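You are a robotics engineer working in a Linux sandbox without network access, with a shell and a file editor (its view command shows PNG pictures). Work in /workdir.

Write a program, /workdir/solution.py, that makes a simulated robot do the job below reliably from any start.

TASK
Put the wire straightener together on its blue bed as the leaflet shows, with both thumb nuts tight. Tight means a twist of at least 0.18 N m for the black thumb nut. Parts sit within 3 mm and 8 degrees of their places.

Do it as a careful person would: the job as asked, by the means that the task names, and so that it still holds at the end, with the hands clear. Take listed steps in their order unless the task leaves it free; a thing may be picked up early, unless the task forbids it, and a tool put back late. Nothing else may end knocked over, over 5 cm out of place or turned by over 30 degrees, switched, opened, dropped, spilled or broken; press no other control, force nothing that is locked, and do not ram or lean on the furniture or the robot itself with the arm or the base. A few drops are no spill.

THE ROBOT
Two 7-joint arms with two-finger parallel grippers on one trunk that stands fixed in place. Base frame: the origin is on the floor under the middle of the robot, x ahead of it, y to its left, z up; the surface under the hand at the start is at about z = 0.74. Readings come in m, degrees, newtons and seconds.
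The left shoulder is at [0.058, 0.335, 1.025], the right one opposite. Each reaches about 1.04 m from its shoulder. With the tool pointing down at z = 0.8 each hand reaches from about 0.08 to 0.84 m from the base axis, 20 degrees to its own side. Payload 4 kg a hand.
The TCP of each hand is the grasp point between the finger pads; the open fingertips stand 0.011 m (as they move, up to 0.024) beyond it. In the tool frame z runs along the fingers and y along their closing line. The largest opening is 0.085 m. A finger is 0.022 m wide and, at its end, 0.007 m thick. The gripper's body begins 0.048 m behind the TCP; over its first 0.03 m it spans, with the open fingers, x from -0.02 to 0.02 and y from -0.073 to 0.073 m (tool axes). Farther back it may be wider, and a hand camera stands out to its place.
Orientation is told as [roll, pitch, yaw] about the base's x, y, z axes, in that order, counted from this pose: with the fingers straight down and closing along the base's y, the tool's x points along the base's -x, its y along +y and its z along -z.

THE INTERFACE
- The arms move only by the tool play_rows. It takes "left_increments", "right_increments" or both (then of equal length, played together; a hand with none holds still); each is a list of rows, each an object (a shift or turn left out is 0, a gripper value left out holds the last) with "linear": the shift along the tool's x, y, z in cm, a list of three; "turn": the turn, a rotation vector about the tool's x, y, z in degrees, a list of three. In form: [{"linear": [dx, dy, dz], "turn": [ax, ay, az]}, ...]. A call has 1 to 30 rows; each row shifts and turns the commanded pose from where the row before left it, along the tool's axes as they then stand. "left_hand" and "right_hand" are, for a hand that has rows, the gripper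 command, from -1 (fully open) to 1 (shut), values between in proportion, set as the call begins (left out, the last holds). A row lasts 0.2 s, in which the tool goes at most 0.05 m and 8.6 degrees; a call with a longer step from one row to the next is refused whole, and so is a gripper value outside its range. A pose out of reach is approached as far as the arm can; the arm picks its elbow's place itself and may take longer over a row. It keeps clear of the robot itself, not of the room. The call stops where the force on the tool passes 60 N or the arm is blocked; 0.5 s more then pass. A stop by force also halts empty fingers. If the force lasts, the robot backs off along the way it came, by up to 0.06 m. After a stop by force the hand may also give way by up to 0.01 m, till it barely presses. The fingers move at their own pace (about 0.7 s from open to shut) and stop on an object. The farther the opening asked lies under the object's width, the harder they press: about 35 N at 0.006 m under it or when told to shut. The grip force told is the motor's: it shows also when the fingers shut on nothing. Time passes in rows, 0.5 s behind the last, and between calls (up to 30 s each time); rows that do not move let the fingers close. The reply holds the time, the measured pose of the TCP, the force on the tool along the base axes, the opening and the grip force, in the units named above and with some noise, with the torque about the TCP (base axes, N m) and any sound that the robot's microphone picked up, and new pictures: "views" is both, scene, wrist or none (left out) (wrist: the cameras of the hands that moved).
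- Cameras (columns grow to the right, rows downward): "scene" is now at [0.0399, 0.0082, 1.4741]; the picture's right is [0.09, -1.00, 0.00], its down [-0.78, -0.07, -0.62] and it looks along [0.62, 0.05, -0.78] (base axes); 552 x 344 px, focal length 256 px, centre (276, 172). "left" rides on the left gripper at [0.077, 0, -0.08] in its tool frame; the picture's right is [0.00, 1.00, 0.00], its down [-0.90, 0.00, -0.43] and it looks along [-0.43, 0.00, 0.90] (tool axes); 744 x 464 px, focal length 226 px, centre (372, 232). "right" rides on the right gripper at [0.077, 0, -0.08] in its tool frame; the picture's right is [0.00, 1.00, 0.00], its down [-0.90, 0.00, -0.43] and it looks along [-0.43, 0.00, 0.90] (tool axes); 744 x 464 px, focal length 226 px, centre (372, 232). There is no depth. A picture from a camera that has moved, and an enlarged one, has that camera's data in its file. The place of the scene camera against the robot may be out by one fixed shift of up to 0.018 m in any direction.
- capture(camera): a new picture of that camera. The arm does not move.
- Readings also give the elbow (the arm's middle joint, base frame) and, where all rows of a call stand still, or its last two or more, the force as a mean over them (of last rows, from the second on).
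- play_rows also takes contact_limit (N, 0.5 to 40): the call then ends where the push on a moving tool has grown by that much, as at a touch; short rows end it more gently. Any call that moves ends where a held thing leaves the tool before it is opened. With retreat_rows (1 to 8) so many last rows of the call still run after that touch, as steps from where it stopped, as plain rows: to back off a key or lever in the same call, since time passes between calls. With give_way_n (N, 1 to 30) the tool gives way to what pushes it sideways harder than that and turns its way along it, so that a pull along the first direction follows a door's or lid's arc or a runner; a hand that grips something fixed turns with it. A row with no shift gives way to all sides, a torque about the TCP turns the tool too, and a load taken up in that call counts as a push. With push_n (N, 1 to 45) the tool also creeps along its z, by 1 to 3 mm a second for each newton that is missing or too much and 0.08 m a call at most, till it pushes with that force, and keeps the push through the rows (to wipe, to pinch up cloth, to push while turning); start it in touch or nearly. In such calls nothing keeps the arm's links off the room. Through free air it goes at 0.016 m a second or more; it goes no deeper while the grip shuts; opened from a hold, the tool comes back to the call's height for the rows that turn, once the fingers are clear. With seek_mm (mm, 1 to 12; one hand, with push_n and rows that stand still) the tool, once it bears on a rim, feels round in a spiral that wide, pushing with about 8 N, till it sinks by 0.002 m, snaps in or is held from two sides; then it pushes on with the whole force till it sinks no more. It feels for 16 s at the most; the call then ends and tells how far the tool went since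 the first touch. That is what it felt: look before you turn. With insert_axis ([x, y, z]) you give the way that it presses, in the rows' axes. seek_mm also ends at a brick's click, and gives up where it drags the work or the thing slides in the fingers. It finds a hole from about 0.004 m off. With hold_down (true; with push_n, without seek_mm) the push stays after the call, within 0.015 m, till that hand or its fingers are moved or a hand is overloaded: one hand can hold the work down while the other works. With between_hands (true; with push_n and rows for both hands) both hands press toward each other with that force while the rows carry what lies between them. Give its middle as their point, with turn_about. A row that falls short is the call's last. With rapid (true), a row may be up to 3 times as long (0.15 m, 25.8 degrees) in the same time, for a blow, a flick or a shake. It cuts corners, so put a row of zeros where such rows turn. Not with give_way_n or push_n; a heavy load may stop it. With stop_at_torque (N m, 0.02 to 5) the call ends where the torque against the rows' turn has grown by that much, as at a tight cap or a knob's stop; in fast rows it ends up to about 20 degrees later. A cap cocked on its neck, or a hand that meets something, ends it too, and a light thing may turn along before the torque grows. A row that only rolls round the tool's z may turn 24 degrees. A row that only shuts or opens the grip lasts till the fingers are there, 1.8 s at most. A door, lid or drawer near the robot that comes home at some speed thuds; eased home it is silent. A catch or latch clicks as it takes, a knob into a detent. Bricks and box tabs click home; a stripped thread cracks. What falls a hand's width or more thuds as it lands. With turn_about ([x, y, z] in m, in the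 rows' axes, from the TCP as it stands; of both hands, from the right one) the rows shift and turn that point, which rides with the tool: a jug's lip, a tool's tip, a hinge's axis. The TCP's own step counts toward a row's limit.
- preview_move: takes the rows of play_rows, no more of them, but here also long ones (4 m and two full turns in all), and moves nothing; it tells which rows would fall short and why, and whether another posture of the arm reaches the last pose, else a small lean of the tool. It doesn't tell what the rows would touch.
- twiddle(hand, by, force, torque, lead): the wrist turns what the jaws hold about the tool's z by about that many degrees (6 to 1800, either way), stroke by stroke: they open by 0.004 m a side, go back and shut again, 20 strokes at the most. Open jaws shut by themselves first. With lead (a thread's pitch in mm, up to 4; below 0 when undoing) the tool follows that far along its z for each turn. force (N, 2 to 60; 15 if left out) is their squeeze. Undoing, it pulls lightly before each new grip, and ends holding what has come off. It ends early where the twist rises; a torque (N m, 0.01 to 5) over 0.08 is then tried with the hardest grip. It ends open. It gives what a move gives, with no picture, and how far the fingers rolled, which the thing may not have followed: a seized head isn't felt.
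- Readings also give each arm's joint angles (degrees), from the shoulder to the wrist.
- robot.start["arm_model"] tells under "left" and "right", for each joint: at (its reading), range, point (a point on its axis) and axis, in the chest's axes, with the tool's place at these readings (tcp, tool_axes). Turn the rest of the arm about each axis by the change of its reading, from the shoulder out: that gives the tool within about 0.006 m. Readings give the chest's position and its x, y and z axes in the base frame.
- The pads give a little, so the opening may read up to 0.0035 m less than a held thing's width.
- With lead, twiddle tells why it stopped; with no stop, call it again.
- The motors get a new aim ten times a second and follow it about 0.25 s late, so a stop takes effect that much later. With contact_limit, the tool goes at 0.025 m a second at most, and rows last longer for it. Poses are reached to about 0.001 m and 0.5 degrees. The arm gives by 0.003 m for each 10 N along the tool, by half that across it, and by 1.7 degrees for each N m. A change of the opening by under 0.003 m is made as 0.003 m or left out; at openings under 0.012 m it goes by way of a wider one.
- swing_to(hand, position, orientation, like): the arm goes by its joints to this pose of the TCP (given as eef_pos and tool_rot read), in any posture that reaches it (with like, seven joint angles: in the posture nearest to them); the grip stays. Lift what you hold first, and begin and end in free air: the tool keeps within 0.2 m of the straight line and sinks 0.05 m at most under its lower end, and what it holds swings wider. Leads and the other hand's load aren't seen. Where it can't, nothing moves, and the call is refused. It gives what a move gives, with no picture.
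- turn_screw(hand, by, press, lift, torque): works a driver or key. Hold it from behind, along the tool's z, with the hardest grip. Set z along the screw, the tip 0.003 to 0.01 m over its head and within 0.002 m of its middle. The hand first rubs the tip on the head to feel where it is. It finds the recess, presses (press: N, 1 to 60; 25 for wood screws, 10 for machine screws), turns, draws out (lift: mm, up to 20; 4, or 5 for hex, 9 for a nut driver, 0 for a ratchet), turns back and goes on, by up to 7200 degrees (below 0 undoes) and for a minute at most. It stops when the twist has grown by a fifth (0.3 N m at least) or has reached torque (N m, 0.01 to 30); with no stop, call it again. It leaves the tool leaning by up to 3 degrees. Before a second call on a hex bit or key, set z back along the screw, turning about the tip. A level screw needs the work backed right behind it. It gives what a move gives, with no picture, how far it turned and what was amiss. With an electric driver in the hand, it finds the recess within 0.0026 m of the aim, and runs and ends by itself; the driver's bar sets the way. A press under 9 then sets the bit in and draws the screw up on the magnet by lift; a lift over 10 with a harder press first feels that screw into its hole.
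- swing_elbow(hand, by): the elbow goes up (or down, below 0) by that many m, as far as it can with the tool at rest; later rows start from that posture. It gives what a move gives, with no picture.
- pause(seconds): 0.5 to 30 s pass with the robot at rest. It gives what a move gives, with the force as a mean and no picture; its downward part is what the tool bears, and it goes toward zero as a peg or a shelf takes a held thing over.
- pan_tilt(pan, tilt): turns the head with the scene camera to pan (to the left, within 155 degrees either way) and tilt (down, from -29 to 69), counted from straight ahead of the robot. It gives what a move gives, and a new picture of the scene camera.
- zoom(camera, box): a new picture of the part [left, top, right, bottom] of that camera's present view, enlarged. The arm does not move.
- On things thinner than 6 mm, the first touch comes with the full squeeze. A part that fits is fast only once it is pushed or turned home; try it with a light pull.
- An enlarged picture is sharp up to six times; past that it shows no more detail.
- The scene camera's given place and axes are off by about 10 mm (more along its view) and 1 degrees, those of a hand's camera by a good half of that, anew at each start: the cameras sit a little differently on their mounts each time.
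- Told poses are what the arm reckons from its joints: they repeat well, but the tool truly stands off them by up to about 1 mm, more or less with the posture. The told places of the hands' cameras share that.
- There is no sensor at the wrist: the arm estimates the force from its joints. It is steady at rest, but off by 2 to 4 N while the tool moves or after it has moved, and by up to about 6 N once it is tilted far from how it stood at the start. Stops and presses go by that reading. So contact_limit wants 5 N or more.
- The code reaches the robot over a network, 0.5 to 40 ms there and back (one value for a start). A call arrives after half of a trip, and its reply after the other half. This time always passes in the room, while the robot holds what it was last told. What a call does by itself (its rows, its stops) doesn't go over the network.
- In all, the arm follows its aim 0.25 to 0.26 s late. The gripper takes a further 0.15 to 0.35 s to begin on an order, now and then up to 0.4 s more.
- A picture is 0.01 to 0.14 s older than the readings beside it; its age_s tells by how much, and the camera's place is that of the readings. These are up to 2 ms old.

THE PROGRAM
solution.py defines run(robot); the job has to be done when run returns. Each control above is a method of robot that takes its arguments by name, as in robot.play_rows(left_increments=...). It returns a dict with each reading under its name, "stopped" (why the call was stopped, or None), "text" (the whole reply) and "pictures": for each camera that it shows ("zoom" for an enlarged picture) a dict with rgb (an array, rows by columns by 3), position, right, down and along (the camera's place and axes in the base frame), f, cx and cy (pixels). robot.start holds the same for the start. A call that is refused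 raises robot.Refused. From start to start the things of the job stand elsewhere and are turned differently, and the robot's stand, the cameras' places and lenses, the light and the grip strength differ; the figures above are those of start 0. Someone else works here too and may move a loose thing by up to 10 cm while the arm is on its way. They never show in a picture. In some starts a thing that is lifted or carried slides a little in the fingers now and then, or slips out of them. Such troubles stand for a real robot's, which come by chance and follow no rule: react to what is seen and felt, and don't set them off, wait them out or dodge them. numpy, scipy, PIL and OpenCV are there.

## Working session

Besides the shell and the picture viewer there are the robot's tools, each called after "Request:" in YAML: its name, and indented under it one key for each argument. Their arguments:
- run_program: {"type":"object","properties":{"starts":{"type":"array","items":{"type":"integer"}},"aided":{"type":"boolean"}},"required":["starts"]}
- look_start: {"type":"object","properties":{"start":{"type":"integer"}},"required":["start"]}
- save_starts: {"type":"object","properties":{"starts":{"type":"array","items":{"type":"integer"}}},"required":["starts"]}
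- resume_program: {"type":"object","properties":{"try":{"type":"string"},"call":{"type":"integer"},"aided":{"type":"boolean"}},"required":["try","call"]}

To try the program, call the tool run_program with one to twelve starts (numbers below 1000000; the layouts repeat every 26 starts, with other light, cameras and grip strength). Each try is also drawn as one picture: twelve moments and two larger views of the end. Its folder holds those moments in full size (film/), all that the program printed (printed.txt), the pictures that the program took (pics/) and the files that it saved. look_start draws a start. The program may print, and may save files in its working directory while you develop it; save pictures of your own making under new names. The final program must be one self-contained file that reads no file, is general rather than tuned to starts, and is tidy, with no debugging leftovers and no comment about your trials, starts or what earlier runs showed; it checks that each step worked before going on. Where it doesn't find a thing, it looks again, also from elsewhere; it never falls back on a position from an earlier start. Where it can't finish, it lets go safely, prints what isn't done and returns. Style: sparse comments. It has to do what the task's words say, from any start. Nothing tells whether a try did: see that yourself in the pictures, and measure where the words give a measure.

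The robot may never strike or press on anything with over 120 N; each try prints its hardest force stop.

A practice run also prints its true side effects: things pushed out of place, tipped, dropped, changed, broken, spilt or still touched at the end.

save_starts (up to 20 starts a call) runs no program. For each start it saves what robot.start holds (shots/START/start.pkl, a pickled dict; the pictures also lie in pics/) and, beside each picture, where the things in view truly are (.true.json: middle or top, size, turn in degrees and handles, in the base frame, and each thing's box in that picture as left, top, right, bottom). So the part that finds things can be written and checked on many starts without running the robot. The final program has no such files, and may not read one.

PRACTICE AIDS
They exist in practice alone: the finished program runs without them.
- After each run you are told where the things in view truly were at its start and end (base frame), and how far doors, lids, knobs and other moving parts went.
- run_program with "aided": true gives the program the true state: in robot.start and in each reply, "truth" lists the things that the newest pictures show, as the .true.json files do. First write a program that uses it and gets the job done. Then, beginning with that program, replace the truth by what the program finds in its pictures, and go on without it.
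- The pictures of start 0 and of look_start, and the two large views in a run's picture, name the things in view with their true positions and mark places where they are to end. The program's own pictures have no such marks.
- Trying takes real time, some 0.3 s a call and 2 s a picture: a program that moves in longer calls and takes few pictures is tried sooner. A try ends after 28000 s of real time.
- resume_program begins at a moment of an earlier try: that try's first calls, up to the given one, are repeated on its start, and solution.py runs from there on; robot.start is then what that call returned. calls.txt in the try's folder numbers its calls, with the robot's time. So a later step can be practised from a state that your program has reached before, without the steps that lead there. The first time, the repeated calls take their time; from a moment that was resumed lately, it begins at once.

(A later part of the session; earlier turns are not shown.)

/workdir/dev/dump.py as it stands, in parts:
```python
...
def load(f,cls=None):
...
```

```bash
cd /workdir; grep -vE "MEM|RSS" runs/038_start49/log.txt | awk '/^plate/{p=1} p' | cut -c1-220 | head -150
```

```text
plate (0, 0, 26.5) t 3570.0 at [748.0, -231.0, 773.0] right cost 1.03 True lean 10.0 9.0
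refit plate 0.86 2.0 0.87
  shift [1.16, 0.12, -0.92] 0.03 gap 6.0
  shut [-0.29, -0.51, -0.84] 56.0 56 [3.2, -0.4, 3.2] 39.9
  in hand 0.89 [0.92, -0.89, 0.01] [0.01, -0.16, 0.04]
  bed 0.88 [-0.08, -0.05, -0.0] 114
  short [-0.04, 0.51, 1.16] [-1.6, -2.3, 5.5] gap 6.0 None
  bed 0.8 [-0.19, 0.16, 0.0] 270
  seated plate 0.85 1.0 [1.07, -0.12, 0.35] [-0.19, 0.12, -0.04]
nut (-17, -81, 37.5) t 3599.8 at [602.0, -274.0, 765.0] right cost 0.17 True lean 0.0 0.0
refit nut 0.8 1.0 0.88
  shift [0.64, -0.84, -0.76] 1.48 gap 6.0
  shut [-0.63, -0.0, 0.13] 25.9 26 [2.9, -0.4, 3.0] 39.6
  in hand 0.73 [0.04, -0.82, 0.04] [-0.99, 1.42, -0.04]
  bed 0.8 [-0.43, -0.32, -0.02] 157
  short [0.81, 0.42, 1.02] [2.9, -0.7, 7.5] gap 6.0 None
  bed 0.8 [-0.43, -0.61, -0.03] 206
  seated nut 0.82 0.72 [0.03, 0.6, 0.18] [0.75, 0.27, -0.01]
tighten left 0.0 3631.5
  GO left None [-41.74, 89.96, 23.87] 8.51 [175.4, -70.8, 94.0, 67.5, 70.7, 93.5, -4.4]
  UNTANGLE left [102.9, -63.7, 64.5, 104.8, 56.8, 104.5, 61.8]
  -> [95.0, -31.1, 97.1, 104.6, 32.4, 74.0, 93.3]
  GO left None [-43.64, 90.86, 24.87] 8.9 [175.4, -71.0, 93.3, 67.8, 71.2, 94.1, -4.4]
  bed 0.69 [-0.3, 0.04, -0.03] 166
  nut height 0.87 5.64
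  UNTANGLE left [103.1, -63.8, 64.1, 105.2, 57.0, 104.9, 60.9]
  -> [94.8, -31.2, 97.2, 104.5, 32.1, 74.0, 93.3]
  GO left None [-44.57, 88.99, 22.19] 9.0 [175.4, -70.8, 93.9, 68.3, 70.9, 93.6, -4.6]
  UNTANGLE left [103.3, -63.7, 64.4, 104.7, 56.7, 105.2, 61.2]
  -> [94.9, -31.2, 97.0, 104.6, 32.3, 74.0, 93.5]
  GO left None [-39.67, 89.69, 21.39] 8.21 [175.2, -71.1, 93.7, 67.7, 71.3, 93.4, -4.7]
tighten left 0.0 3677.3
  UNTANGLE left [103.2, -63.5, 64.5, 104.6, 56.7, 104.9, 61.5]
  -> [94.9, -31.3, 96.9, 104.6, 32.3, 74.0, 93.5]
  GO left None [-39.97, 90.09, 21.19] 8.21 [175.2, -73.1, 90.0, 67.7, 74.3, 96.0, -5.5]
  UNTANGLE left [103.6, -63.6, 64.2, 104.6, 56.8, 105.4, 61.1]
  -> [94.7, -31.2, 97.1, 104.5, 32.1, 74.0, 93.5]
  GO left None [-42.67, 89.99, 21.89] 8.8 [175.3, -71.0, 93.6, 68.0, 71.2, 93.8, -4.5]
  bed 0.78 [0.12, -0.1, -0.01] 163
  nut height 0.88 5.87
  UNTANGLE left [103.2, -63.5, 64.5, 104.8, 56.7, 104.9, 61.3]
  -> [95.0, -31.2, 97.0, 104.7, 32.5, 74.1, 93.2]
  GO left None [-42.53, 89.61, 24.74] 8.9 [175.4, -71.2, 92.9, 67.5, 71.5, 94.5, -4.3]
  UNTANGLE left [103.4, -64.1, 64.0, 105.2, 57.0, 105.2, 60.5]
  -> [94.4, -31.4, 96.5, 104.7, 32.4, 74.0, 93.3]
  GO left None [-43.03, 90.81, 19.64] 8.41 [175.4, -70.8, 94.5, 67.7, 70.5, 93.5, -4.5]
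tighten left 0.0 3724.3
  UNTANGLE left [104.6, -66.0, 62.3, 104.6, 58.3, 107.6, 59.9]
  -> [94.8, -31.2, 96.9, 104.8, 32.4, 73.8, 93.0]
  GO left None [-43.43, 88.31, 20.74] 8.11 [175.3, -69.0, 97.5, 68.2, 67.7, 90.7, -4.3]
  UNTANGLE left [104.6, -65.7, 62.5, 104.2, 57.9, 107.7, 59.9]
  -> [94.8, -31.3, 97.1, 104.6, 32.2, 74.0, 93.3]
  GO left None [-43.03, 90.11, 20.64] 8.7 [175.5, -70.6, 94.8, 67.7, 70.2, 93.3, -4.2]
  bed 0.74 [-0.02, -0.19, -0.03] 172
  nut height 0.89 5.88
  UNTANGLE left [104.2, -65.1, 62.8, 105.1, 57.9, 106.9, 59.6]
  -> [94.6, -31.2, 96.6, 105.0, 32.6, 73.8, 92.8]
  GO left None [-43.02, 89.41, 23.54] 8.51 [175.4, -70.5, 94.4, 67.4, 70.0, 93.4, -4.2]
  UNTANGLE left [103.0, -63.1, 65.1, 104.4, 56.6, 104.4, 62.3]
  -> [94.9, -31.3, 97.1, 104.6, 32.2, 73.9, 93.4]
  GO left None [-42.72, 90.81, 21.74] 8.51 [175.3, -71.9, 92.0, 68.1, 72.7, 95.0, -5.4]
tighten left 0.0 3771.0
  UNTANGLE left [104.2, -65.3, 63.0, 104.5, 57.8, 106.9, 60.4]
  -> [94.9, -30.8, 97.2, 104.8, 32.2, 73.5, 93.3]
  GO left None [-43.82, 89.11, 22.64] 8.21 [175.3, -69.1, 97.1, 68.1, 67.9, 91.3, -4.2]
  UNTANGLE left [103.7, -63.9, 64.6, 104.4, 57.0, 105.2, 61.5]
  -> [94.9, -31.1, 97.0, 104.7, 32.3, 73.8, 93.2]
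  GO left None [-43.12, 88.81, 22.74] 8.43 [175.0, -70.7, 93.8, 68.5, 70.7, 93.0, -5.0]
  bed 0.77 [-0.18, 0.05, -0.03] 182
  nut height 0.87 5.7
  UNTANGLE left [103.8, -63.1, 64.7, 104.2, 56.6, 105.4, 61.4]
  -> [94.7, -31.3, 96.6, 104.7, 32.6, 74.1, 93.3]
  GO left None [-40.27, 89.97, 23.73] 8.4 [175.3, -71.2, 93.2, 67.4, 71.4, 94.1, -4.5]
  UNTANGLE left [103.1, -63.8, 64.1, 104.8, 56.8, 105.1, 61.3]
  -> [94.5, -31.2, 96.4, 104.9, 32.6, 73.9, 92.9]
  GO left None [-42.37, 89.57, 23.03] 8.4 [175.4, -70.5, 94.5, 67.7, 70.3, 93.3, -4.5]
tighten left 0.0 3821.1
  UNTANGLE left [104.5, -65.4, 63.1, 104.8, 58.0, 106.9, 59.9]
  -> [94.8, -31.3, 96.6, 104.7, 32.6, 74.2, 93.1]
  GO left None [-40.17, 90.07, 24.23] 8.3 [175.3, -71.0, 93.5, 67.4, 71.2, 93.9, -4.6]
  UNTANGLE left [103.2, -63.8, 64.4, 104.6, 56.8, 105.0, 61.7]
  -> [94.6, -30.9, 96.9, 104.9, 32.3, 73.5, 93.4]
  GO left None [-42.17, 88.57, 22.73] 8.32 [175.2, -73.8, 88.5, 67.9, 75.2, 96.9, -6.0]
  bed 0.76 [-0.06, -0.13, -0.02] 169
  nut height 0.87 5.71
  UNTANGLE left [104.7, -64.7, 63.0, 104.5, 57.7, 107.1, 59.6]
  -> [95.0, -31.2, 97.0, 104.6, 32.3, 74.1, 93.4]
  GO left None [-40.71, 91.45, 22.71] 8.41 [175.3, -70.9, 93.7, 67.7, 71.2, 93.8, -4.5]
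  UNTANGLE left [103.6, -63.4, 64.8, 104.5, 56.9, 104.9, 61.3]
  -> [94.6, -31.1, 96.7, 104.8, 32.4, 73.8, 93.1]
  GO left None [-43.21, 90.45, 22.51] 8.7 [175.2, -70.9, 93.7, 68.0, 70.9, 93.7, -4.5]
tighten left 0.0 3871.9
  UNTANGLE left [103.3, -63.5, 64.6, 104.6, 56.8, 105.0, 61.5]
  -> [94.7, -31.3, 96.7, 104.7, 32.5, 74.2, 93.2]
  GO left None [-41.21, 88.55, 22.91] 8.42 [175.2, -72.6, 90.5, 67.7, 73.6, 95.5, -5.4]
  UNTANGLE left [103.1, -63.5, 64.4, 104.7, 56.6, 104.8, 61.5]
  -> [94.4, -31.2, 96.6, 104.7, 32.4, 73.9, 93.2]
  GO left None [-43.81, 89.05, 22.51] 8.8 [175.5, -70.7, 94.1, 68.0, 70.7, 93.6, -4.6]
  bed 0.77 [-0.11, 0.12, -0.02] 175
  nut height 0.87 5.73
  UNTANGLE left [103.0, -63.3, 65.0, 104.3, 56.3, 104.6, 62.0]
  -> [94.7, -31.3, 96.6, 104.7, 32.7, 74.1, 93.0]
  GO left None [-42.74, 88.89, 23.39] 8.4 [175.4, -70.2, 94.8, 67.9, 70.0, 92.9, -4.6]
  UNTANGLE left [104.8, -65.0, 63.6, 104.1, 57.7, 106.9, 60.0]
  -> [95.1, -31.3, 97.2, 104.5, 32.3, 74.1, 93.2]
  GO left None [-44.04, 89.29, 23.39] 8.7 [175.4, -70.9, 93.5, 67.8, 71.0, 94.1, -4.6]
tighten left 0.0 3919.6
  UNTANGLE left [103.2, -64.2, 63.9, 104.7, 57.1, 105.3, 61.4]
  -> [94.9, -31.3, 96.9, 104.6, 32.5, 74.2, 93.2]
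  GO left None [-40.54, 89.59, 24.69] 8.3 [175.4, -69.9, 95.5, 67.3, 69.4, 92.7, -4.0]
  UNTANGLE left [103.7, -64.6, 63.5, 104.9, 57.5, 105.9, 60.5]
  -> [94.6, -31.4, 96.7, 104.6, 32.3, 74.2, 93.2]
  GO left None [-42.04, 90.09, 22.49] 8.2 [175.4, -70.2, 95.2, 67.7, 69.8, 93.0, -4.5]
  bed 0.75 [-0.06, -0.16, -0.02] 165
  nut height 0.9 5.77
  UNTANGLE left [104.4, -65.3, 63.4, 104.5, 58.0, 106.7, 60.4]
  -> [94.4, -31.2, 96.6, 104.7, 32.4, 73.9, 93.3]
  GO left None [-43.9, 89.79, 21.35] 8.6 [175.3, -71.0, 93.7, 68.2, 71.1, 93.7, -4.9]
  UNTANGLE left [103.9, -63.6, 64.8, 104.3, 57.0, 105.2, 61.6]
  -> [94.7, -31.3, 96.9, 104.7, 32.2, 73.9, 93.6]
  GO left None [-42.0, 91.79, 21.25] 8.6 [175.3, -71.7, 92.6, 67.5, 72.0, 94.8, -4.5]
tighten left 0.0 3969.2
  UNTANGLE left [103.9, -64.7, 63.1, 105.3, 57.5, 106.2, 59.9]
  -> [94.6, -31.3, 96.5, 104.8, 32.6, 74.0, 93.0]
  GO left None [-42.8, 89.59, 23.65] 8.5 [175.3, -70.7, 93.9, 67.9, 70.8, 93.5, -4.7]
  UNTANGLE left [103.9, -63.6, 64.7, 104.5, 57.1, 105.1, 61.1]
  -> [95.0, -31.1, 97.1, 104.6, 32.4, 74.0, 93.1]
  GO left None [-44.9, 89.49, 24.45] 8.7 [175.2, -70.8, 93.4, 68.1, 70.9, 94.0, -4.7]
  bed 0.75 [0.0, 0.03, -0.02] 174
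  nut height 0.87 5.69
  UNTANGLE left [103.5, -64.0, 64.3, 104.6, 57.1, 105.1, 61.4]
  -> [94.9, -31.2, 97.0, 104.6, 32.4, 74.2, 93.5]
  GO left None [-39.55, 89.19, 23.13] 8.11 [175.4, -70.6, 94.5, 67.2, 70.3, 93.1, -4.3]
  UNTANGLE left [104.3, -65.2, 63.0, 105.0, 57.8, 106.8, 59.8]
  -> [94.9, -31.2, 96.9, 104.7, 32.6, 74.1, 93.0]
  GO left None [-43.35, 88.59, 24.93] 8.81 [175.3, -70.5, 93.9, 68.2, 70.7, 93.4, -4.6]
tighten left 0.0 4021.8
  UNTANGLE left [103.6, -63.3, 64.9, 104.4, 56.7, 105.1, 61.6]
  -> [94.7, -31.3, 97.0, 104.6, 32.2, 74.0, 93.3]
  GO left None [-43.35, 87.79, 20.33] 8.7 [175.4, -71.2, 93.6, 68.0, 71.1, 93.5, -4.7]
  UNTANGLE left [103.5, -63.5, 64.5, 104.8, 56.8, 105.1, 60.9]
  -> [94.5, -31.3, 96.7, 104.7, 32.4, 73.9, 93.5]
  GO left None [-43.15, 90.29, 21.33] 8.7 [175.3, -71.9, 92.2, 67.8, 72.3, 94.9, -4.9]
  bed 0.79 [0.15, -0.12, -0.01] 161
  nut height 0.88 5.85
  UNTANGLE left [104.2, -64.7, 63.6, 104.7, 57.5, 106.2, 60.2]
  -> [95.0, -30.9, 97.5, 104.5, 32.0, 73.9, 93.7]
  GO left None [-44.09, 90.73, 22.16] 8.5 [175.3, -71.4, 92.9, 67.9, 71.6, 94.5, -5.0]
  UNTANGLE left [103.4, -64.5, 63.8, 104.9, 57.4, 105.2, 61.3]
  -> [94.6, -31.2, 96.6, 104.7, 32.4, 74.0, 92.9]
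```

View /workdir/runs/038_start49/film.png

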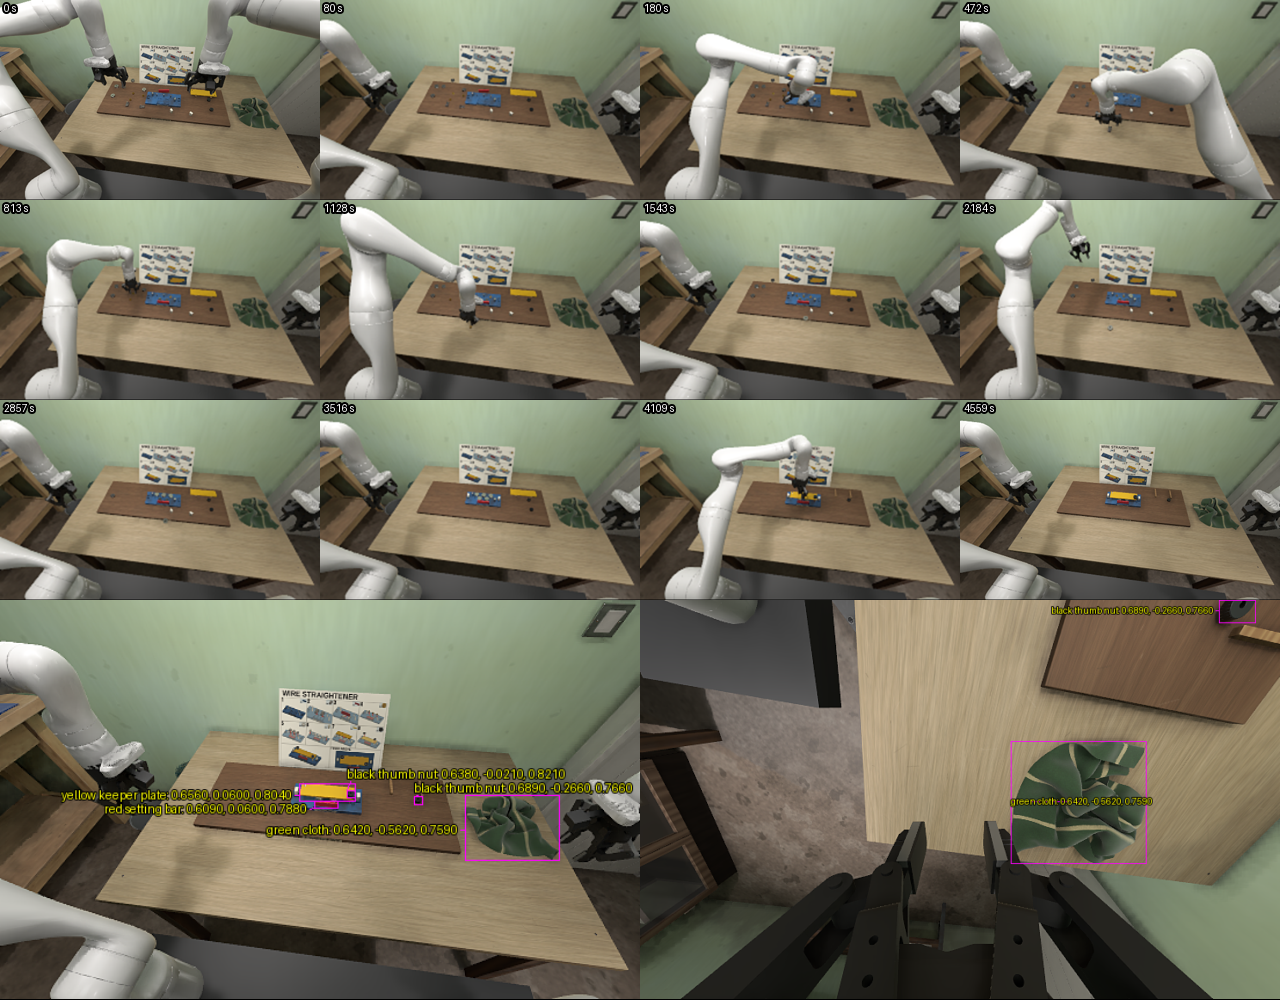

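```bash
cd /workdir; grep -vE "MEM|RSS" runs/038_start49/log.txt | grep -nE "GO|UNTANGLE|->|^[a-z]+ \(|survey|LOST|down|MISSED" | cut -c1-200 | head -120; ls runs/038_start49 | head -20; head -30 runs/038_start49/calls.txt | cut -c1-200
```

```text
1:  UNTANGLE left [94.8, -39.5, 87.8, 104.5, 39.8, 80.3, 84.0]
2:  -> [94.8, -31.5, 96.8, 104.5, 32.4, 74.3, 93.1]
4:  GO left None [-29.37, 47.17, 5.39] 0.47 [175.3, -65.4, 95.9, 57.5, 66.4, 98.2, 47.1]
5:  UNTANGLE left [101.3, -59.4, 68.6, 104.5, 54.3, 100.3, 64.9]
6:  -> [94.7, -31.4, 96.9, 104.6, 32.4, 74.0, 93.5]
7:  GO left None [-28.47, 47.77, 5.09] 0.1 [175.4, -67.0, 92.8, 56.9, 69.1, 100.2, 46.3]
8:  UNTANGLE left [101.2, -60.2, 67.9, 104.9, 54.9, 100.6, 64.5]
9:  -> [94.7, -31.4, 96.8, 104.6, 32.3, 74.0, 93.5]
10:  UNTANGLE left [94.3, -30.8, 96.9, 105.0, 32.0, 73.5, 93.6]
11:  -> [94.6, -30.7, 97.1, 104.8, 32.1, 73.6, 93.4]
12:  UNTANGLE left [94.6, -38.3, 89.0, 104.5, 38.9, 79.3, 85.9]
13:  -> [94.6, -31.5, 96.6, 104.5, 32.4, 74.2, 93.6]
14:  GO left None [1.74, 1.74, -0.9] 0.4 [159.2, -53.3, 142.7, 70.1, -7.7, 60.8, -99.8]
15:  UNTANGLE left [96.7, -48.5, 79.0, 104.5, 47.2, 88.3, 75.4]
16:  -> [95.0, -31.7, 96.5, 104.5, 32.9, 74.6, 92.7]
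17:  UNTANGLE left [96.3, -48.6, 78.6, 105.0, 47.4, 87.9, 75.3]
18:  -> [94.7, -31.3, 96.8, 104.8, 32.5, 74.0, 93.1]
19:  GO left None [-61.12, 127.09, 17.13] 21.23 [175.3, -62.3, 94.7, 77.5, 75.4, 103.3, -30.0]
20:  UNTANGLE left [107.7, -70.6, 57.1, 104.7, 60.3, 114.1, 55.2]
21:  -> [94.9, -31.4, 96.7, 104.6, 32.6, 74.3, 93.3]
22:  GO left None [-59.02, 127.59, 18.03] 21.0 [175.4, -64.0, 91.9, 77.3, 77.9, 105.7, -30.6]
23:  UNTANGLE left [109.3, -71.9, 55.6, 104.6, 61.0, 116.2, 53.7]
24:  -> [94.7, -31.1, 97.1, 104.7, 32.2, 73.9, 93.6]
25:  GO left None [-36.92, 101.04, 18.1] 11.2 [175.4, -60.1, 94.3, 100.1, 85.0, 96.8, 39.1]
26:  UNTANGLE left [101.2, -60.3, 67.7, 104.6, 54.9, 100.6, 64.6]
27:  -> [95.0, -31.2, 96.9, 104.7, 32.5, 74.1, 92.9]
28:  GO left None [-38.22, 99.84, 19.2] 11.24 [175.4, -60.1, 93.9, 100.3, 85.0, 97.0, 39.0]
30:  UNTANGLE left [100.9, -59.4, 68.8, 104.4, 54.4, 99.7, 65.7]
31:  -> [94.8, -31.3, 96.9, 104.6, 32.4, 74.1, 93.1]
32:  GO left None [-8.59, 11.98, -1.31] 1.7 [175.4, -62.2, 91.0, 40.3, 58.2, 107.8, 115.3]
33:  UNTANGLE left [97.6, -51.6, 75.6, 105.0, 49.7, 91.3, 71.8]
34:  -> [94.7, -31.2, 96.8, 104.7, 32.4, 74.0, 93.4]
35:  GO left None [-5.99, 14.08, -1.21] 2.2 [175.5, -62.2, 91.4, 39.6, 58.2, 108.0, 115.5]
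45:  UNTANGLE left [97.6, -51.8, 75.6, 105.1, 49.6, 91.4, 71.6]
46:  -> [94.4, -31.2, 96.7, 104.8, 32.3, 73.7, 93.3]
52:  UNTANGLE left [95.0, -31.5, 96.8, 104.7, 32.6, 74.1, 93.2]
53:  -> [95.0, -31.5, 96.8, 104.7, 32.6, 74.1, 93.2]
67:survey 299.7 []
68:block (-22.6, -25, 0) t 299.7 at [572.0, 201.0, 769.0] left cost 1.14 True lean 0.0 0.0
69:  GO left None [1.26, 1.31, 1.04] 0.2 [164.4, -51.4, 129.8, 87.0, 42.8, 62.2, 35.0]
70:  UNTANGLE left [93.8, -30.8, 96.5, 105.2, 32.1, 73.3, 93.8]
71:  -> [94.5, -30.8, 96.9, 105.0, 32.2, 73.5, 93.4]
73:  UNTANGLE left [95.0, -31.0, 97.3, 104.4, 32.0, 74.1, 93.9]
74:  -> [94.8, -31.0, 97.2, 104.7, 32.1, 73.8, 93.8]
76:  UNTANGLE left [94.2, -30.9, 97.0, 104.8, 31.8, 73.5, 93.9]
77:  -> [94.7, -30.9, 97.3, 104.7, 31.9, 73.7, 93.6]
79:block (-22.6, -25, 0) t 365.9 at [632.0, 252.0, 769.0] left cost 1.15 True lean 0.0 0.0
80:  UNTANGLE left [94.3, -31.2, 96.2, 105.0, 32.6, 73.8, 93.3]
81:  -> [94.5, -31.1, 96.4, 105.0, 32.6, 73.8, 92.9]
85:  GO left None [0.28, 44.76, 8.91] 19.91 [175.3, -77.5, 95.2, 64.0, 76.4, 90.6, 101.2]
86:  GO left None [0.28, 44.76, 8.71] 19.41 [175.3, -77.5, 95.1, 64.0, 76.5, 90.6, 101.7]
88:  down [-0.3, 0.15, 0.11] None
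90:  UNTANGLE left [101.2, -59.9, 68.4, 104.6, 54.7, 100.2, 65.0]
91:  -> [94.6, -31.3, 97.0, 104.7, 32.2, 73.9, 93.8]
92:block (-22.6, -25, 0) t 414.2 at [415.0, 119.0, 751.0] left cost 0.85 True lean 0.0 0.0
93:  UNTANGLE left [94.9, -31.1, 97.0, 104.6, 32.4, 74.0, 93.0]
94:  -> [94.6, -31.3, 96.8, 104.6, 32.3, 74.0, 93.3]
98:  GO left None [-49.81, 20.26, 7.74] 7.02 [175.3, -76.6, 94.3, 74.1, 75.9, 89.2, -75.8]
99:  GO left None [-48.91, 20.26, 8.84] 7.02 [175.4, -76.6, 94.3, 73.8, 75.9, 89.3, -75.6]
100:  GO left None [110.52, 39.1, 41.51] 4.72 [175.5, -74.5, 95.0, 83.7, 73.9, 86.5, -82.8]
101:  GO left None [103.62, 37.8, 42.41] 4.79 [175.1, -74.8, 93.8, 85.7, 74.8, 86.6, -84.8]
103:  down [-0.41, 0.81, 0.16] None
105:  UNTANGLE left [109.7, -72.8, 54.7, 104.1, 61.4, 117.4, 53.5]
106:  -> [94.6, -31.2, 96.8, 104.7, 32.3, 74.0, 93.3]
107:block (-22.6, -25, 0) t 465.3 at [416.0, 121.0, 751.0] right cost 0.89 True lean 0.0 0.0
116:block (-22.6, 25, 0) t 490.4 at [580.0, 307.0, 769.0] left cost 0.86 True lean 0.0 0.0
125:bar (-45.2, 0, 0) t 515.6 at [736.0, 66.0, 769.0] left cost 0.75 True lean 9.0 9.0
126:  UNTANGLE left [109.3, -72.4, 55.3, 104.3, 61.4, 116.7, 54.2]
127:  -> [94.8, -31.3, 96.9, 104.6, 32.4, 74.0, 93.3]
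128:  GO left None [-22.48, 26.74, 9.83] 1.56 [175.5, -78.0, 92.4, 44.7, 73.9, 89.9, 42.2]
129:  UNTANGLE left [101.6, -60.6, 67.7, 104.8, 55.1, 101.1, 64.1]
130:  -> [94.5, -31.5, 96.5, 104.6, 32.4, 74.2, 93.4]
131:  GO left None [-21.38, 28.74, 7.83] 1.29 [175.2, -77.1, 95.3, 45.0, 71.3, 88.3, 42.4]
132:bar (-45.2, 0, 0) t 542.5 at [736.0, 66.0, 769.0] left cost 0.89 True lean 9.0 10.0
133:  UNTANGLE left [101.1, -58.3, 69.6, 104.3, 53.9, 99.3, 65.7]
134:  -> [94.7, -31.2, 97.1, 104.6, 32.1, 73.9, 93.6]
135:  GO left None [-21.88, 28.84, 8.53] 12.94 [175.5, -76.8, 95.9, 44.5, 70.7, 88.5, -125.5]
136:  UNTANGLE left [101.4, -60.1, 68.0, 104.9, 54.8, 100.6, 64.1]
137:  -> [94.7, -31.3, 96.8, 104.7, 32.4, 74.0, 93.4]
138:  GO left None [-20.38, 29.34, 9.23] 12.0 [175.1, -76.7, 96.1, 44.7, 70.1, 87.8, -126.2]
139:bar (-45.2, 0, 0) t 575.4 at [736.0, 66.0, 769.0] left cost 1.75 True lean 9.0 9.0
140:  UNTANGLE left [101.6, -59.5, 68.4, 104.1, 54.6, 100.6, 65.0]
141:  -> [94.6, -31.2, 96.6, 104.9, 32.7, 73.9, 93.1]
142:  GO left None [-21.98, 27.74, 11.33] 1.27 [175.3, -77.3, 94.0, 44.5, 71.8, 89.0, 42.7]
143:  UNTANGLE left [101.1, -58.9, 69.0, 104.6, 54.2, 99.7, 65.1]
144:  -> [94.6, -31.3, 96.8, 104.7, 32.3, 73.9, 93.5]
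145:  GO left None [-22.18, 28.34, 7.93] 1.45 [175.4, -78.1, 92.4, 44.6, 73.9, 89.9, 42.2]
146:bar (-45.2, 0, 0) t 602.9 at [736.0, 66.0, 769.0] left cost 1.89 True lean 9.0 10.0
147:  UNTANGLE left [101.3, -60.5, 67.6, 105.1, 55.2, 100.7, 64.0]
148:  -> [94.6, -31.2, 96.7, 104.7, 32.3, 74.1, 93.3]
149:  GO left None [-21.18, 28.44, 9.23] 12.83 [175.6, -77.0, 95.6, 44.1, 70.9, 88.7, -125.4]
150:  UNTANGLE left [101.5, -60.0, 68.4, 104.8, 54.8, 100.5, 64.6]
151:  -> [94.5, -31.5, 96.6, 104.6, 32.4, 74.1, 93.4]
152:  GO left None [-21.48, 28.94, 8.03] 12.84 [175.4, -77.4, 94.5, 44.6, 72.1, 88.9, -125.8]
153:bar (-45.2, 0, 0) t 635.8 at [736.0, 66.0, 769.0] left cost 3.47 True lean 29.0 29.0
154:  UNTANGLE left [101.8, -60.9, 67.1, 104.8, 55.3, 101.7, 63.7]
155:  -> [94.5, -31.4, 96.6, 104.8, 32.4, 73.9, 93.3]
175:spacer (17, -50, 0) t 704.7 at [676.0, 213.0, 761.0] left cost 0.6 True lean 0.0 0.0
176:  UNTANGLE left [94.0, -36.7, 90.2, 105.1, 37.7, 77.5, 87.2]
177:  -> [94.5, -31.2, 96.6, 105.0, 32.6, 73.8, 93.2]
181:  GO left None [2.71, 104.42, 17.52] 68.97 [175.3, -76.0, 95.9, 53.1, 75.1, 93.6, 20.7]
182:  GO left None [2.61, 103.42, 17.32] 67.97 [175.4, -76.6, 94.5, 53.0, 76.4, 94.2, 19.5]
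184:  down [1.29, 0.02, -0.1] None
186:  UNTANGLE left [108.9, -71.4, 56.3, 104.6, 61.0, 115.3, 54.1]
187:  -> [94.7, -31.2, 96.7, 104.9, 32.5, 73.8, 93.1]
188:spacer (17, -50, 0) t 756.7 at [434.0, 119.0, 743.0] right cost 0.73 True lean 0.0 0.0
189:  UNTANGLE left [94.1, -31.3, 96.5, 104.8, 32.2, 73.8, 93.4]
190:  -> [94.2, -31.2, 96.5, 104.9, 32.3, 73.7, 93.4]
191:  GO right None [0.8, -0.73, -2.45] 0.38 [36.0, 54.0, -28.8, 72.1, 26.5, 60.7, 7.4]
200:spacer (17, 0, 0) t 792.1 at [690.0, 293.0, 761.0] left cost 0.62 True lean 0.0 0.0
204:  GO left None [5.72, 58.51, 15.92] 3.8 [175.4, -78.7, 90.2, 52.3, 80.9, 96.7, -52.1]
205:  GO left None [5.72, 58.51, 15.92] 3.8 [175.4, -78.7, 90.2, 52.3, 80.9, 96.7, -52.1]
207:  down [-0.07, -1.14, 0.11] None
209:  UNTANGLE left [109.8, -72.9, 54.5, 104.7, 61.3, 117.5, 52.6]
210:  -> [94.8, -31.4, 97.0, 104.5, 32.3, 74.1, 93.4]
211:spacer (17, 0, 0) t 846.0 at [432.0, 119.0, 743.0] left cost 0.84 True lean 0.0 0.0
212:  UNTANGLE left [94.3, -31.5, 96.0, 104.9, 32.7, 74.0, 92.8]
213:  -> [94.3, -31.5, 96.0, 105.0, 32.9, 74.0, 92.9]
217:  GO left None [-53.91, 13.9, 1.34] 32.39 [175.3, -76.4, 95.0, 64.8, 75.7, 91.0, 57.8]
218:  GO left None [-49.71, 14.2, 1.54] 29.7 [175.4, -76.7, 94.7, 63.8, 75.9, 91.1, 61.4]
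calls.txt
film
film.png
log.txt
pics
printed.txt
solution.py
1 3.6 s play_rows
2 4.8 s swing_to
3 6.4 s play_rows
4 6.5 s capture
5 11.6 s play_rows
6 11.7 s zoom
7 18.4 s play_rows
8 18.4 s zoom
9 27.0 s play_rows
10 28.3 s play_rows
11 28.3 s zoom
12 35.4 s play_rows
13 35.4 s zoom
14 43.4 s play_rows
15 43.4 s zoom
16 49.3 s play_rows
17 49.4 s zoom
18 57.9 s play_rows
19 61.8 s play_rows
20 62.9 s play_rows
21 66.3 s play_rows
22 68.5 s swing_to
23 72.5 s play_rows
24 73.7 s play_rows
25 73.7 s zoom
26 79.6 s play_rows
27 81.8 s swing_to
28 86.2 s play_rows
29 86.2 s zoom
30 92.9 s play_rows
```

```bash
cd /workdir; ls shots | head -30; ls dev; python3 - <<'EOF'
import pickle,glob,numpy as np
np.set_printoptions(precision=3,suppress=True,linewidth=200)
for s in sorted(glob.glob('shots/*/start.pkl'),key=lambda p:int(p.split('/')[1])):
    d=pickle.load(open(s,'rb'))
    print(s.split('/')[1], d['left_joint angles'], d['right_joint angles'], d['chest position'])
print(d['arm_model'])
EOF
grep -h -A1 UNTANGLE runs/03[0-7]*/log.txt | head -60
```

```text
0
1
10
11
12
2
3
4
5
6
7
8
9
ba.py
ba5.npy
base0.py
bed.pk
chroma.py
data.py
dump.py
e1.py
e10.py
e11.py
e12.py
e2.py
e3.py
e4.py
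e5.py
e6.py
e7.py
e8.py
e9.py
fitlib.py
lg.sh
mL.npy
mbed.py
mgrip.py
mont.py
mparts.py
off.py
ortho.py
pics.py
replay.py
t_data.py
t_drop.py
t_elbow.py
t_look.py
t_mech.py
t_resume.py
t_seek.py
t_servo.py
t_survey.py
t_torque.py
t_torque2.py
util.py
xsec.py
0 [-20.5, 28.9, -51.6, 88.4, 23.2, 74.0, 145.9] [-15.8, 31.5, -56.4, 76.6, 26.1, 85.1, 141.3] [0.0001, 0.0, 1.0249]
1 [1.4, 8.4, -20.2, 86.7, 2.8, 85.5, 158.3] [-7.7, 31.5, -47.0, 75.1, 22.7, 82.8, 142.2] [0.0001, 0.0001, 1.0248]
2 [1.6, 9.0, -20.9, 87.8, 3.2, 83.8, 157.4] [-8.0, 31.3, -47.0, 75.3, 22.4, 82.8, 142.5] [0.0001, 0.0001, 1.0248]
3 [-6.8, 19.6, -26.8, 80.9, 8.9, 81.4, 160.2] [5.9, 22.8, -34.5, 84.5, 13.0, 76.7, 138.8] [0.0001, -0.0, 1.0247]
4 [-11.8, 23.9, -39.5, 79.3, 15.0, 82.2, 152.8] [-12.9, 18.7, -49.9, 87.3, 14.4, 80.7, 142.2] [0.0, 0.0, 1.0249]
5 [-60.1, 33.3, -93.8, 92.8, 33.3, 89.6, 145.2] [7.4, 35.4, -35.0, 68.5, 19.6, 81.8, 139.9] [0.0, 0.0001, 1.0247]
6 [-11.9, 29.9, -46.4, 82.1, 21.8, 77.1, 144.5] [-13.3, 16.9, -47.5, 88.1, 12.5, 80.5, 144.9] [-0.0, 0.0002, 1.0249]
7 [0.1, 32.0, -36.1, 77.3, 18.7, 76.6, 143.6] [-28.6, 21.8, -71.6, 83.9, 20.6, 89.0, 137.9] [-0.0001, 0.0001, 1.0247]
8 [9.1, 18.5, -25.8, 82.5, 8.0, 80.9, 145.0] [-11.2, 16.5, -45.7, 84.9, 11.8, 83.6, 145.3] [0.0001, 0.0001, 1.0247]
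9 [2.3, 9.5, -21.0, 85.2, 3.4, 85.9, 156.7] [-0.2, 17.7, -36.3, 80.2, 10.4, 85.5, 144.3] [-0.0, -0.0003, 1.0249]
10 [-45.9, 29.0, -77.1, 90.3, 28.4, 83.3, 147.0] [-10.6, 17.6, -45.8, 87.6, 12.7, 80.1, 143.9] [-0.0, -0.0, 1.0249]
11 [-35.9, 27.7, -67.6, 86.7, 25.7, 82.7, 147.3] [23.1, 23.0, -16.5, 68.6, 6.4, 89.2, 141.6] [-0.0, 0.0, 1.0247]
12 [-43.5, 32.1, -71.0, 89.7, 30.7, 80.2, 149.8] [-3.3, 20.1, -41.8, 85.2, 13.5, 79.7, 140.9] [-0.0001, 0.0, 1.0249]
{'left': {'at': [-43.5, 32.11, -71.01, 89.74, 30.67, 80.15, 149.83], 'range': [[-175.0, 175.0], [-126.0, 126.0], [-175.0, 175.0], [2.0, 145.0], [-175.0, 175.0], [-117.0, 117.0], [-175.0, 175.0]], 'point': [[0.06, 0.33, -0.1284], [0.0563, 0.3339, 0.0], [0.133, 0.4155, 0.1782], [0.2119, 0.4874, 0.3596], [0.3873, 0.3794, 0.3276], [0.4775, 0.3268, 0.3097], [0.4777, 0.3266, 0.1422]], 'axis': [[0.0, 0.0, -1.0], [-0.6883, 0.7254, 0.0], [0.3856, 0.3659, 0.847], [0.357, 0.7874, -0.5026], [0.8526, -0.4944, -0.1691], [0.5017, 0.865, 0.0002], [0.0018, -0.0008, -1.0]], 'slides': [False, False, False, False, False, False, False], 'tcp': [0.478, 0.3264, 0.0002], 'tool_axes': [[-1.0, -0.001, -0.0018], [-0.001, 1.0, -0.0008], [0.0018, -0.0008, -1.0]]}, 'right': {'at': [-3.28, 20.15, -41.77, 85.23, 13.49, 79.73, 140.88], 'range': [[-175.0, 175.0], [-126.0, 126.0], [-175.0, 175.0], [2.0, 145.0], [-175.0, 175.0], [-117.0, 117.0], [-175.0, 175.0]], 'point': [[0.06, -0.33, -0.1284], [0.0597, -0.3354, 0.0], [0.1317, -0.3459, 0.1975], [0.2003, -0.345, 0.3965], [0.3557, -0.2106, 0.3609], [0.4364, -0.1446, 0.342], [0.4363, -0.1445, 0.1746]], 'axis': [[0.0, 0.0, 1.0], [0.0572, 0.9984, 0.0], [-0.3438, 0.0197, -0.9388], [-0.5817, 0.7804, 0.2294], [-0.7632, -0.6212, 0.1779], [-0.6313, 0.7755, -0.0001], [-0.0004, -0.0002, 1.0]], 'slides': [False, False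, False, False, False, False, False], 'tcp': [0.4364, -0.1444, 0.0325], 'tool_axes': [[-1.0, -0.0004, -0.0004], [-0.0004, 1.0, 0.0002], [0.0004, 0.0002, -1.0]]}}
  UNTANGLE right [27.6, 52.8, 110.5, 104.6, -48.4, 96.6, -173.5]
  -> [-28.9, 12.0, -1.7, 103.0, 0.2, 65.2, 127.1]
--
  UNTANGLE left [94.6, -39.8, 87.3, 104.6, 40.0, 80.5, 83.9]
  -> [94.7, -31.4, 96.8, 104.6, 32.3, 74.1, 93.4]
--
  UNTANGLE left [101.2, -59.6, 68.6, 104.8, 54.8, 99.9, 64.9]
  -> [94.5, -31.3, 96.7, 104.8, 32.4, 73.8, 93.4]
--
  UNTANGLE left [101.7, -60.0, 68.1, 104.6, 55.1, 100.6, 64.5]
  -> [94.9, -31.2, 96.9, 104.6, 32.4, 74.1, 93.0]
--
  UNTANGLE left [94.8, -31.2, 97.1, 104.9, 32.4, 73.6, 93.5]
  -> [94.7, -31.1, 96.9, 104.7, 32.3, 73.7, 93.6]
  UNTANGLE left [94.3, -31.0, 96.6, 105.0, 32.3, 73.6, 93.2]
  -> [94.7, -31.2, 96.7, 104.8, 32.5, 73.9, 93.4]
  UNTANGLE left [94.4, -36.4, 90.8, 104.6, 37.2, 77.8, 87.3]
  -> [94.7, -31.2, 96.8, 104.8, 32.4, 74.0, 93.0]
  UNTANGLE left [96.5, -48.4, 78.9, 104.9, 47.3, 87.9, 75.1]
  -> [94.6, -31.4, 96.5, 104.7, 32.4, 74.1, 93.3]
--
  UNTANGLE left [107.6, -70.4, 57.1, 104.9, 60.3, 113.8, 55.2]
  -> [94.7, -31.0, 96.8, 104.7, 32.4, 73.9, 93.3]
--
  UNTANGLE left [108.5, -71.5, 56.3, 104.5, 60.9, 115.2, 54.7]
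  -> [94.7, -31.5, 96.8, 104.5, 32.3, 74.2, 93.3]
--
  UNTANGLE left [100.8, -59.0, 68.9, 104.6, 54.1, 99.4, 65.6]
  -> [94.7, -31.4, 96.6, 104.7, 32.6, 74.0, 93.3]
--
  UNTANGLE left [100.9, -59.0, 69.0, 104.6, 54.2, 99.5, 65.5]
  -> [94.6, -31.2, 96.5, 104.8, 32.5, 74.0, 93.2]
--
  UNTANGLE left [96.9, -49.5, 77.7, 105.2, 48.2, 89.1, 73.4]
  -> [94.5, -31.3, 96.6, 104.8, 32.4, 74.0, 93.2]
--
  UNTANGLE left [95.3, -43.5, 83.4, 104.7, 43.5, 83.6, 79.9]
  -> [95.0, -31.5, 96.6, 104.5, 32.7, 74.6, 92.9]
--
  UNTANGLE left [94.3, -31.2, 96.5, 105.0, 32.4, 73.6, 93.1]
  -> [94.6, -31.3, 96.6, 104.8, 32.4, 73.8, 93.1]
--
  UNTANGLE right [27.8, 50.8, 108.1, 104.8, -47.7, 94.1, -175.2]
  -> [-21.5, 11.7, 7.2, 103.2, -1.6, 65.2, 129.0]
--
  UNTANGLE left [94.4, -39.3, 87.1, 105.1, 40.4, 80.0, 83.5]
  -> [-49.4, 13.9, -27.2, 102.3, 7.0, 65.6, 119.8]
```

Request:
save_starts:
  starts: [13,14,15,16,17,18,19,20,21,22,23,24,25,49]

```text
shots/13: start.pkl, pics/000_scene.true.json, pics/000_right.true.json, pics/000_left.true.json
shots/14: start.pkl, pics/000_scene.true.json, pics/000_right.true.json, pics/000_left.true.json
shots/15: start.pkl, pics/000_scene.true.json, pics/000_right.true.json, pics/000_left.true.json
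shots/16: start.pkl, pics/000_scene.true.json, pics/000_right.true.json, pics/000_left.true.json
shots/17: start.pkl, pics/000_scene.true.json, pics/000_right.true.json, pics/000_left.true.json
shots/18: start.pkl, pics/000_scene.true.json, pics/000_right.true.json, pics/000_left.true.json
shots/19: start.pkl, pics/000_scene.true.json, pics/000_right.true.json, pics/000_left.true.json
shots/20: start.pkl, pics/000_scene.true.json, pics/000_right.true.json, pics/000_left.true.json
shots/21: start.pkl, pics/000_scene.true.json, pics/000_right.true.json, pics/000_left.true.json
shots/22: start.pkl, pics/000_scene.true.json, pics/000_right.true.json, pics/000_left.true.json
shots/23: start.pkl, pics/000_scene.true.json, pics/000_right.true.json, pics/000_left.true.json
shots/24: start.pkl, pics/000_scene.true.json, pics/000_right.true.json, pics/000_left.true.json
shots/25: start.pkl, pics/000_scene.true.json, pics/000_right.true.json, pics/000_left.true.json
shots/49: start.pkl, pics/000_scene.true.json, pics/000_right.true.json, pics/000_left.true.json
```

```bash
cd /workdir; grep -c UNTANGLE runs/03*/log.txt; python3 - <<'EOF'
import pickle,glob,numpy as np
np.set_printoptions(precision=3,suppress=True,linewidth=200)
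for s in sorted(glob.glob('shots/*/start.pkl'),key=lambda p:int(p.split('/')[1])):
    d=pickle.load(open(s,'rb'))
    print(s.split('/')[1], d['left_joint angles'], d['right_joint angles'], d['left_eef_pos'], d['right_eef_pos'])
EOF
```

```text
runs/031_start14/log.txt:1
runs/032_start14/log.txt:0
runs/032_start17/log.txt:0
runs/032_start18/log.txt:0
runs/032_start19/log.txt:0
runs/033_start18/log.txt:0
runs/036_start23/log.txt:14
runs/036_start34/log.txt:0
runs/036_start36/log.txt:0
runs/036_start37/log.txt:1
runs/036_start44/log.txt:0
runs/036_start47/log.txt:0
runs/037_start23/log.txt:1
runs/038_start49/log.txt:228
runs/038_start60/log.txt:0
0 [-20.5, 28.9, -51.6, 88.4, 23.2, 74.0, 145.9] [-15.8, 31.5, -56.4, 76.6, 26.1, 85.1, 141.3] [0.491, 0.2326, 1.0021] [0.5074, -0.1958, 1.0531]
1 [1.4, 8.4, -20.2, 86.7, 2.8, 85.5, 158.3] [-7.7, 31.5, -47.0, 75.1, 22.7, 82.8, 142.2] [0.4076, 0.2123, 1.1075] [0.5165, -0.1704, 1.0396]
2 [1.6, 9.0, -20.9, 87.8, 3.2, 83.8, 157.4] [-8.0, 31.3, -47.0, 75.3, 22.4, 82.8, 142.5] [0.4098, 0.2073, 1.0977] [0.515, -0.172, 1.04]
3 [-6.8, 19.6, -26.8, 80.9, 8.9, 81.4, 160.2] [5.9, 22.8, -34.5, 84.5, 13.0, 76.7, 138.8] [0.4878, 0.2405, 1.0675] [0.4455, -0.1132, 1.0336]
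4 [-11.8, 23.9, -39.5, 79.3, 15.0, 82.2, 152.8] [-12.9, 18.7, -49.9, 87.3, 14.4, 80.7, 142.2] [0.4957, 0.2225, 1.0605] [0.4267, -0.1709, 1.0662]
5 [-60.1, 33.3, -93.8, 92.8, 33.3, 89.6, 145.2] [7.4, 35.4, -35.0, 68.5, 19.6, 81.8, 139.9] [0.4177, 0.3488, 1.0722] [0.5342, -0.1001, 1.018]
6 [-11.9, 29.9, -46.4, 82.1, 21.8, 77.1, 144.5] [-13.3, 16.9, -47.5, 88.1, 12.5, 80.5, 144.9] [0.5066, 0.1964, 1.0148] [0.4232, -0.1799, 1.0693]
7 [0.1, 32.0, -36.1, 77.3, 18.7, 76.6, 143.6] [-28.6, 21.8, -71.6, 83.9, 20.6, 89.0, 137.9] [0.5226, 0.1499, 1.0036] [0.4165, -0.1947, 1.1053]
8 [9.1, 18.5, -25.8, 82.5, 8.0, 80.9, 145.0] [-11.2, 16.5, -45.7, 84.9, 11.8, 83.6, 145.3] [0.4406, 0.1317, 1.0662] [0.4248, -0.1762, 1.086]
9 [2.3, 9.5, -21.0, 85.2, 3.4, 85.9, 156.7] [-0.2, 17.7, -36.3, 80.2, 10.4, 85.5, 144.3] [0.4127, 0.2028, 1.1086] [0.4351, -0.1486, 1.0934]
10 [-45.9, 29.0, -77.1, 90.3, 28.4, 83.3, 147.0] [-10.6, 17.6, -45.8, 87.6, 12.7, 80.1, 143.9] [0.4508, 0.3045, 1.0534] [0.4267, -0.1716, 1.0653]
11 [-35.9, 27.7, -67.6, 86.7, 25.7, 82.7, 147.3] [23.1, 23.0, -16.5, 68.6, 6.4, 89.2, 141.6] [0.4684, 0.2757, 1.0542] [0.4544, -0.0707, 1.0997]
12 [-43.5, 32.1, -71.0, 89.7, 30.7, 80.2, 149.8] [-3.3, 20.1, -41.8, 85.2, 13.5, 79.7, 140.9] [0.478, 0.3265, 1.0248] [0.4365, -0.1444, 1.0573]
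13 [34.1, 28.6, 62.8, 89.5, -25.8, 77.7, -148.5] [0.2, 33.4, -39.7, 73.9, 20.8, 79.8, 141.4] [0.5009, 0.377, 1.013] [0.5257, -0.1358, 1.0156]
14 [-8.4, 17.0, -23.6, 84.5, 6.8, 79.9, 164.5] [1.3, 20.8, -37.7, 83.9, 12.8, 79.5, 140.5] [0.4746, 0.2645, 1.0641] [0.441, -0.1306, 1.0546]
15 [-6.8, 24.9, -35.0, 78.7, 14.2, 80.7, 152.0] [-22.6, 31.6, -63.4, 78.1, 28.0, 86.9, 141.3] [0.5029, 0.2056, 1.0494] [0.4974, -0.2199, 1.0629]
16 [-35.8, 25.5, -67.5, 80.7, 23.4, 89.0, 150.1] [-1.8, 18.8, -39.7, 80.8, 12.0, 84.6, 142.6] [0.4665, 0.2782, 1.0949] [0.4365, -0.145, 1.0863]
17 [-8.0, 22.4, -30.6, 85.0, 11.5, 75.8, 156.5] [10.5, 23.5, -30.2, 83.1, 12.0, 76.4, 138.6] [0.4921, 0.2303, 1.0295] [0.4498, -0.0987, 1.0306]
18 [-6.4, 19.4, -24.4, 85.3, 8.1, 77.0, 161.4] [-21.3, 28.8, -57.6, 78.8, 24.1, 85.2, 145.0] [0.4843, 0.2466, 1.0436] [0.4951, -0.2244, 1.063]
19 [-39.2, 20.2, -77.8, 88.7, 19.7, 87.0, 141.1] [-14.9, 31.2, -53.0, 79.9, 24.8, 80.9, 142.2] [0.4018, 0.2237, 1.0985] [0.5061, -0.1973, 1.031]
20 [-55.1, 33.3, -90.5, 91.4, 33.3, 89.1, 143.9] [33.9, 15.9, -10.8, 83.3, 2.9, 81.0, 135.1] [0.4304, 0.3319, 1.0693] [0.3731, -0.0469, 1.0718]
21 [-42.9, 26.4, -72.4, 87.3, 25.2, 84.7, 149.9] [14.3, 24.2, -27.2, 80.5, 11.0, 77.8, 138.4] [0.4541, 0.2983, 1.0685] [0.4518, -0.0838, 1.0356]
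22 [-2.6, 15.8, -36.0, 81.5, 9.2, 85.6, 146.8] [31.9, 31.3, 57.5, 85.4, -26.7, 77.8, -152.5] [0.4297, 0.1646, 1.0978] [0.5296, -0.3551, 1.003]
23 [135.9, -44.1, 79.3, 86.1, 44.1, 100.2, 129.1] [1.8, 32.9, -38.2, 71.5, 19.8, 82.0, 142.0] [0.4656, 0.2804, 1.0821] [0.5269, -0.1324, 1.0296]
24 [-33.2, 44.3, -74.8, 79.2, 42.6, 87.2, 141.8] [8.1, 20.9, -31.8, 77.5, 10.9, 84.4, 140.8] [0.541, 0.2984, 1.0103] [0.4457, -0.1117, 1.0814]
25 [-45.8, 39.4, -94.6, 85.4, 39.5, 96.5, 135.1] [13.6, 19.7, -23.6, 73.4, 7.7, 88.5, 143.7] [0.4514, 0.3028, 1.0845] [0.4463, -0.1116, 1.1049]
49 [135.4, -45.0, 80.1, 88.8, 44.6, 97.9, 128.4] [11.9, 20.2, -26.1, 76.3, 8.8, 85.4, 142.7] [0.4649, 0.2813, 1.0647] [0.4463, -0.1112, 1.087]
```

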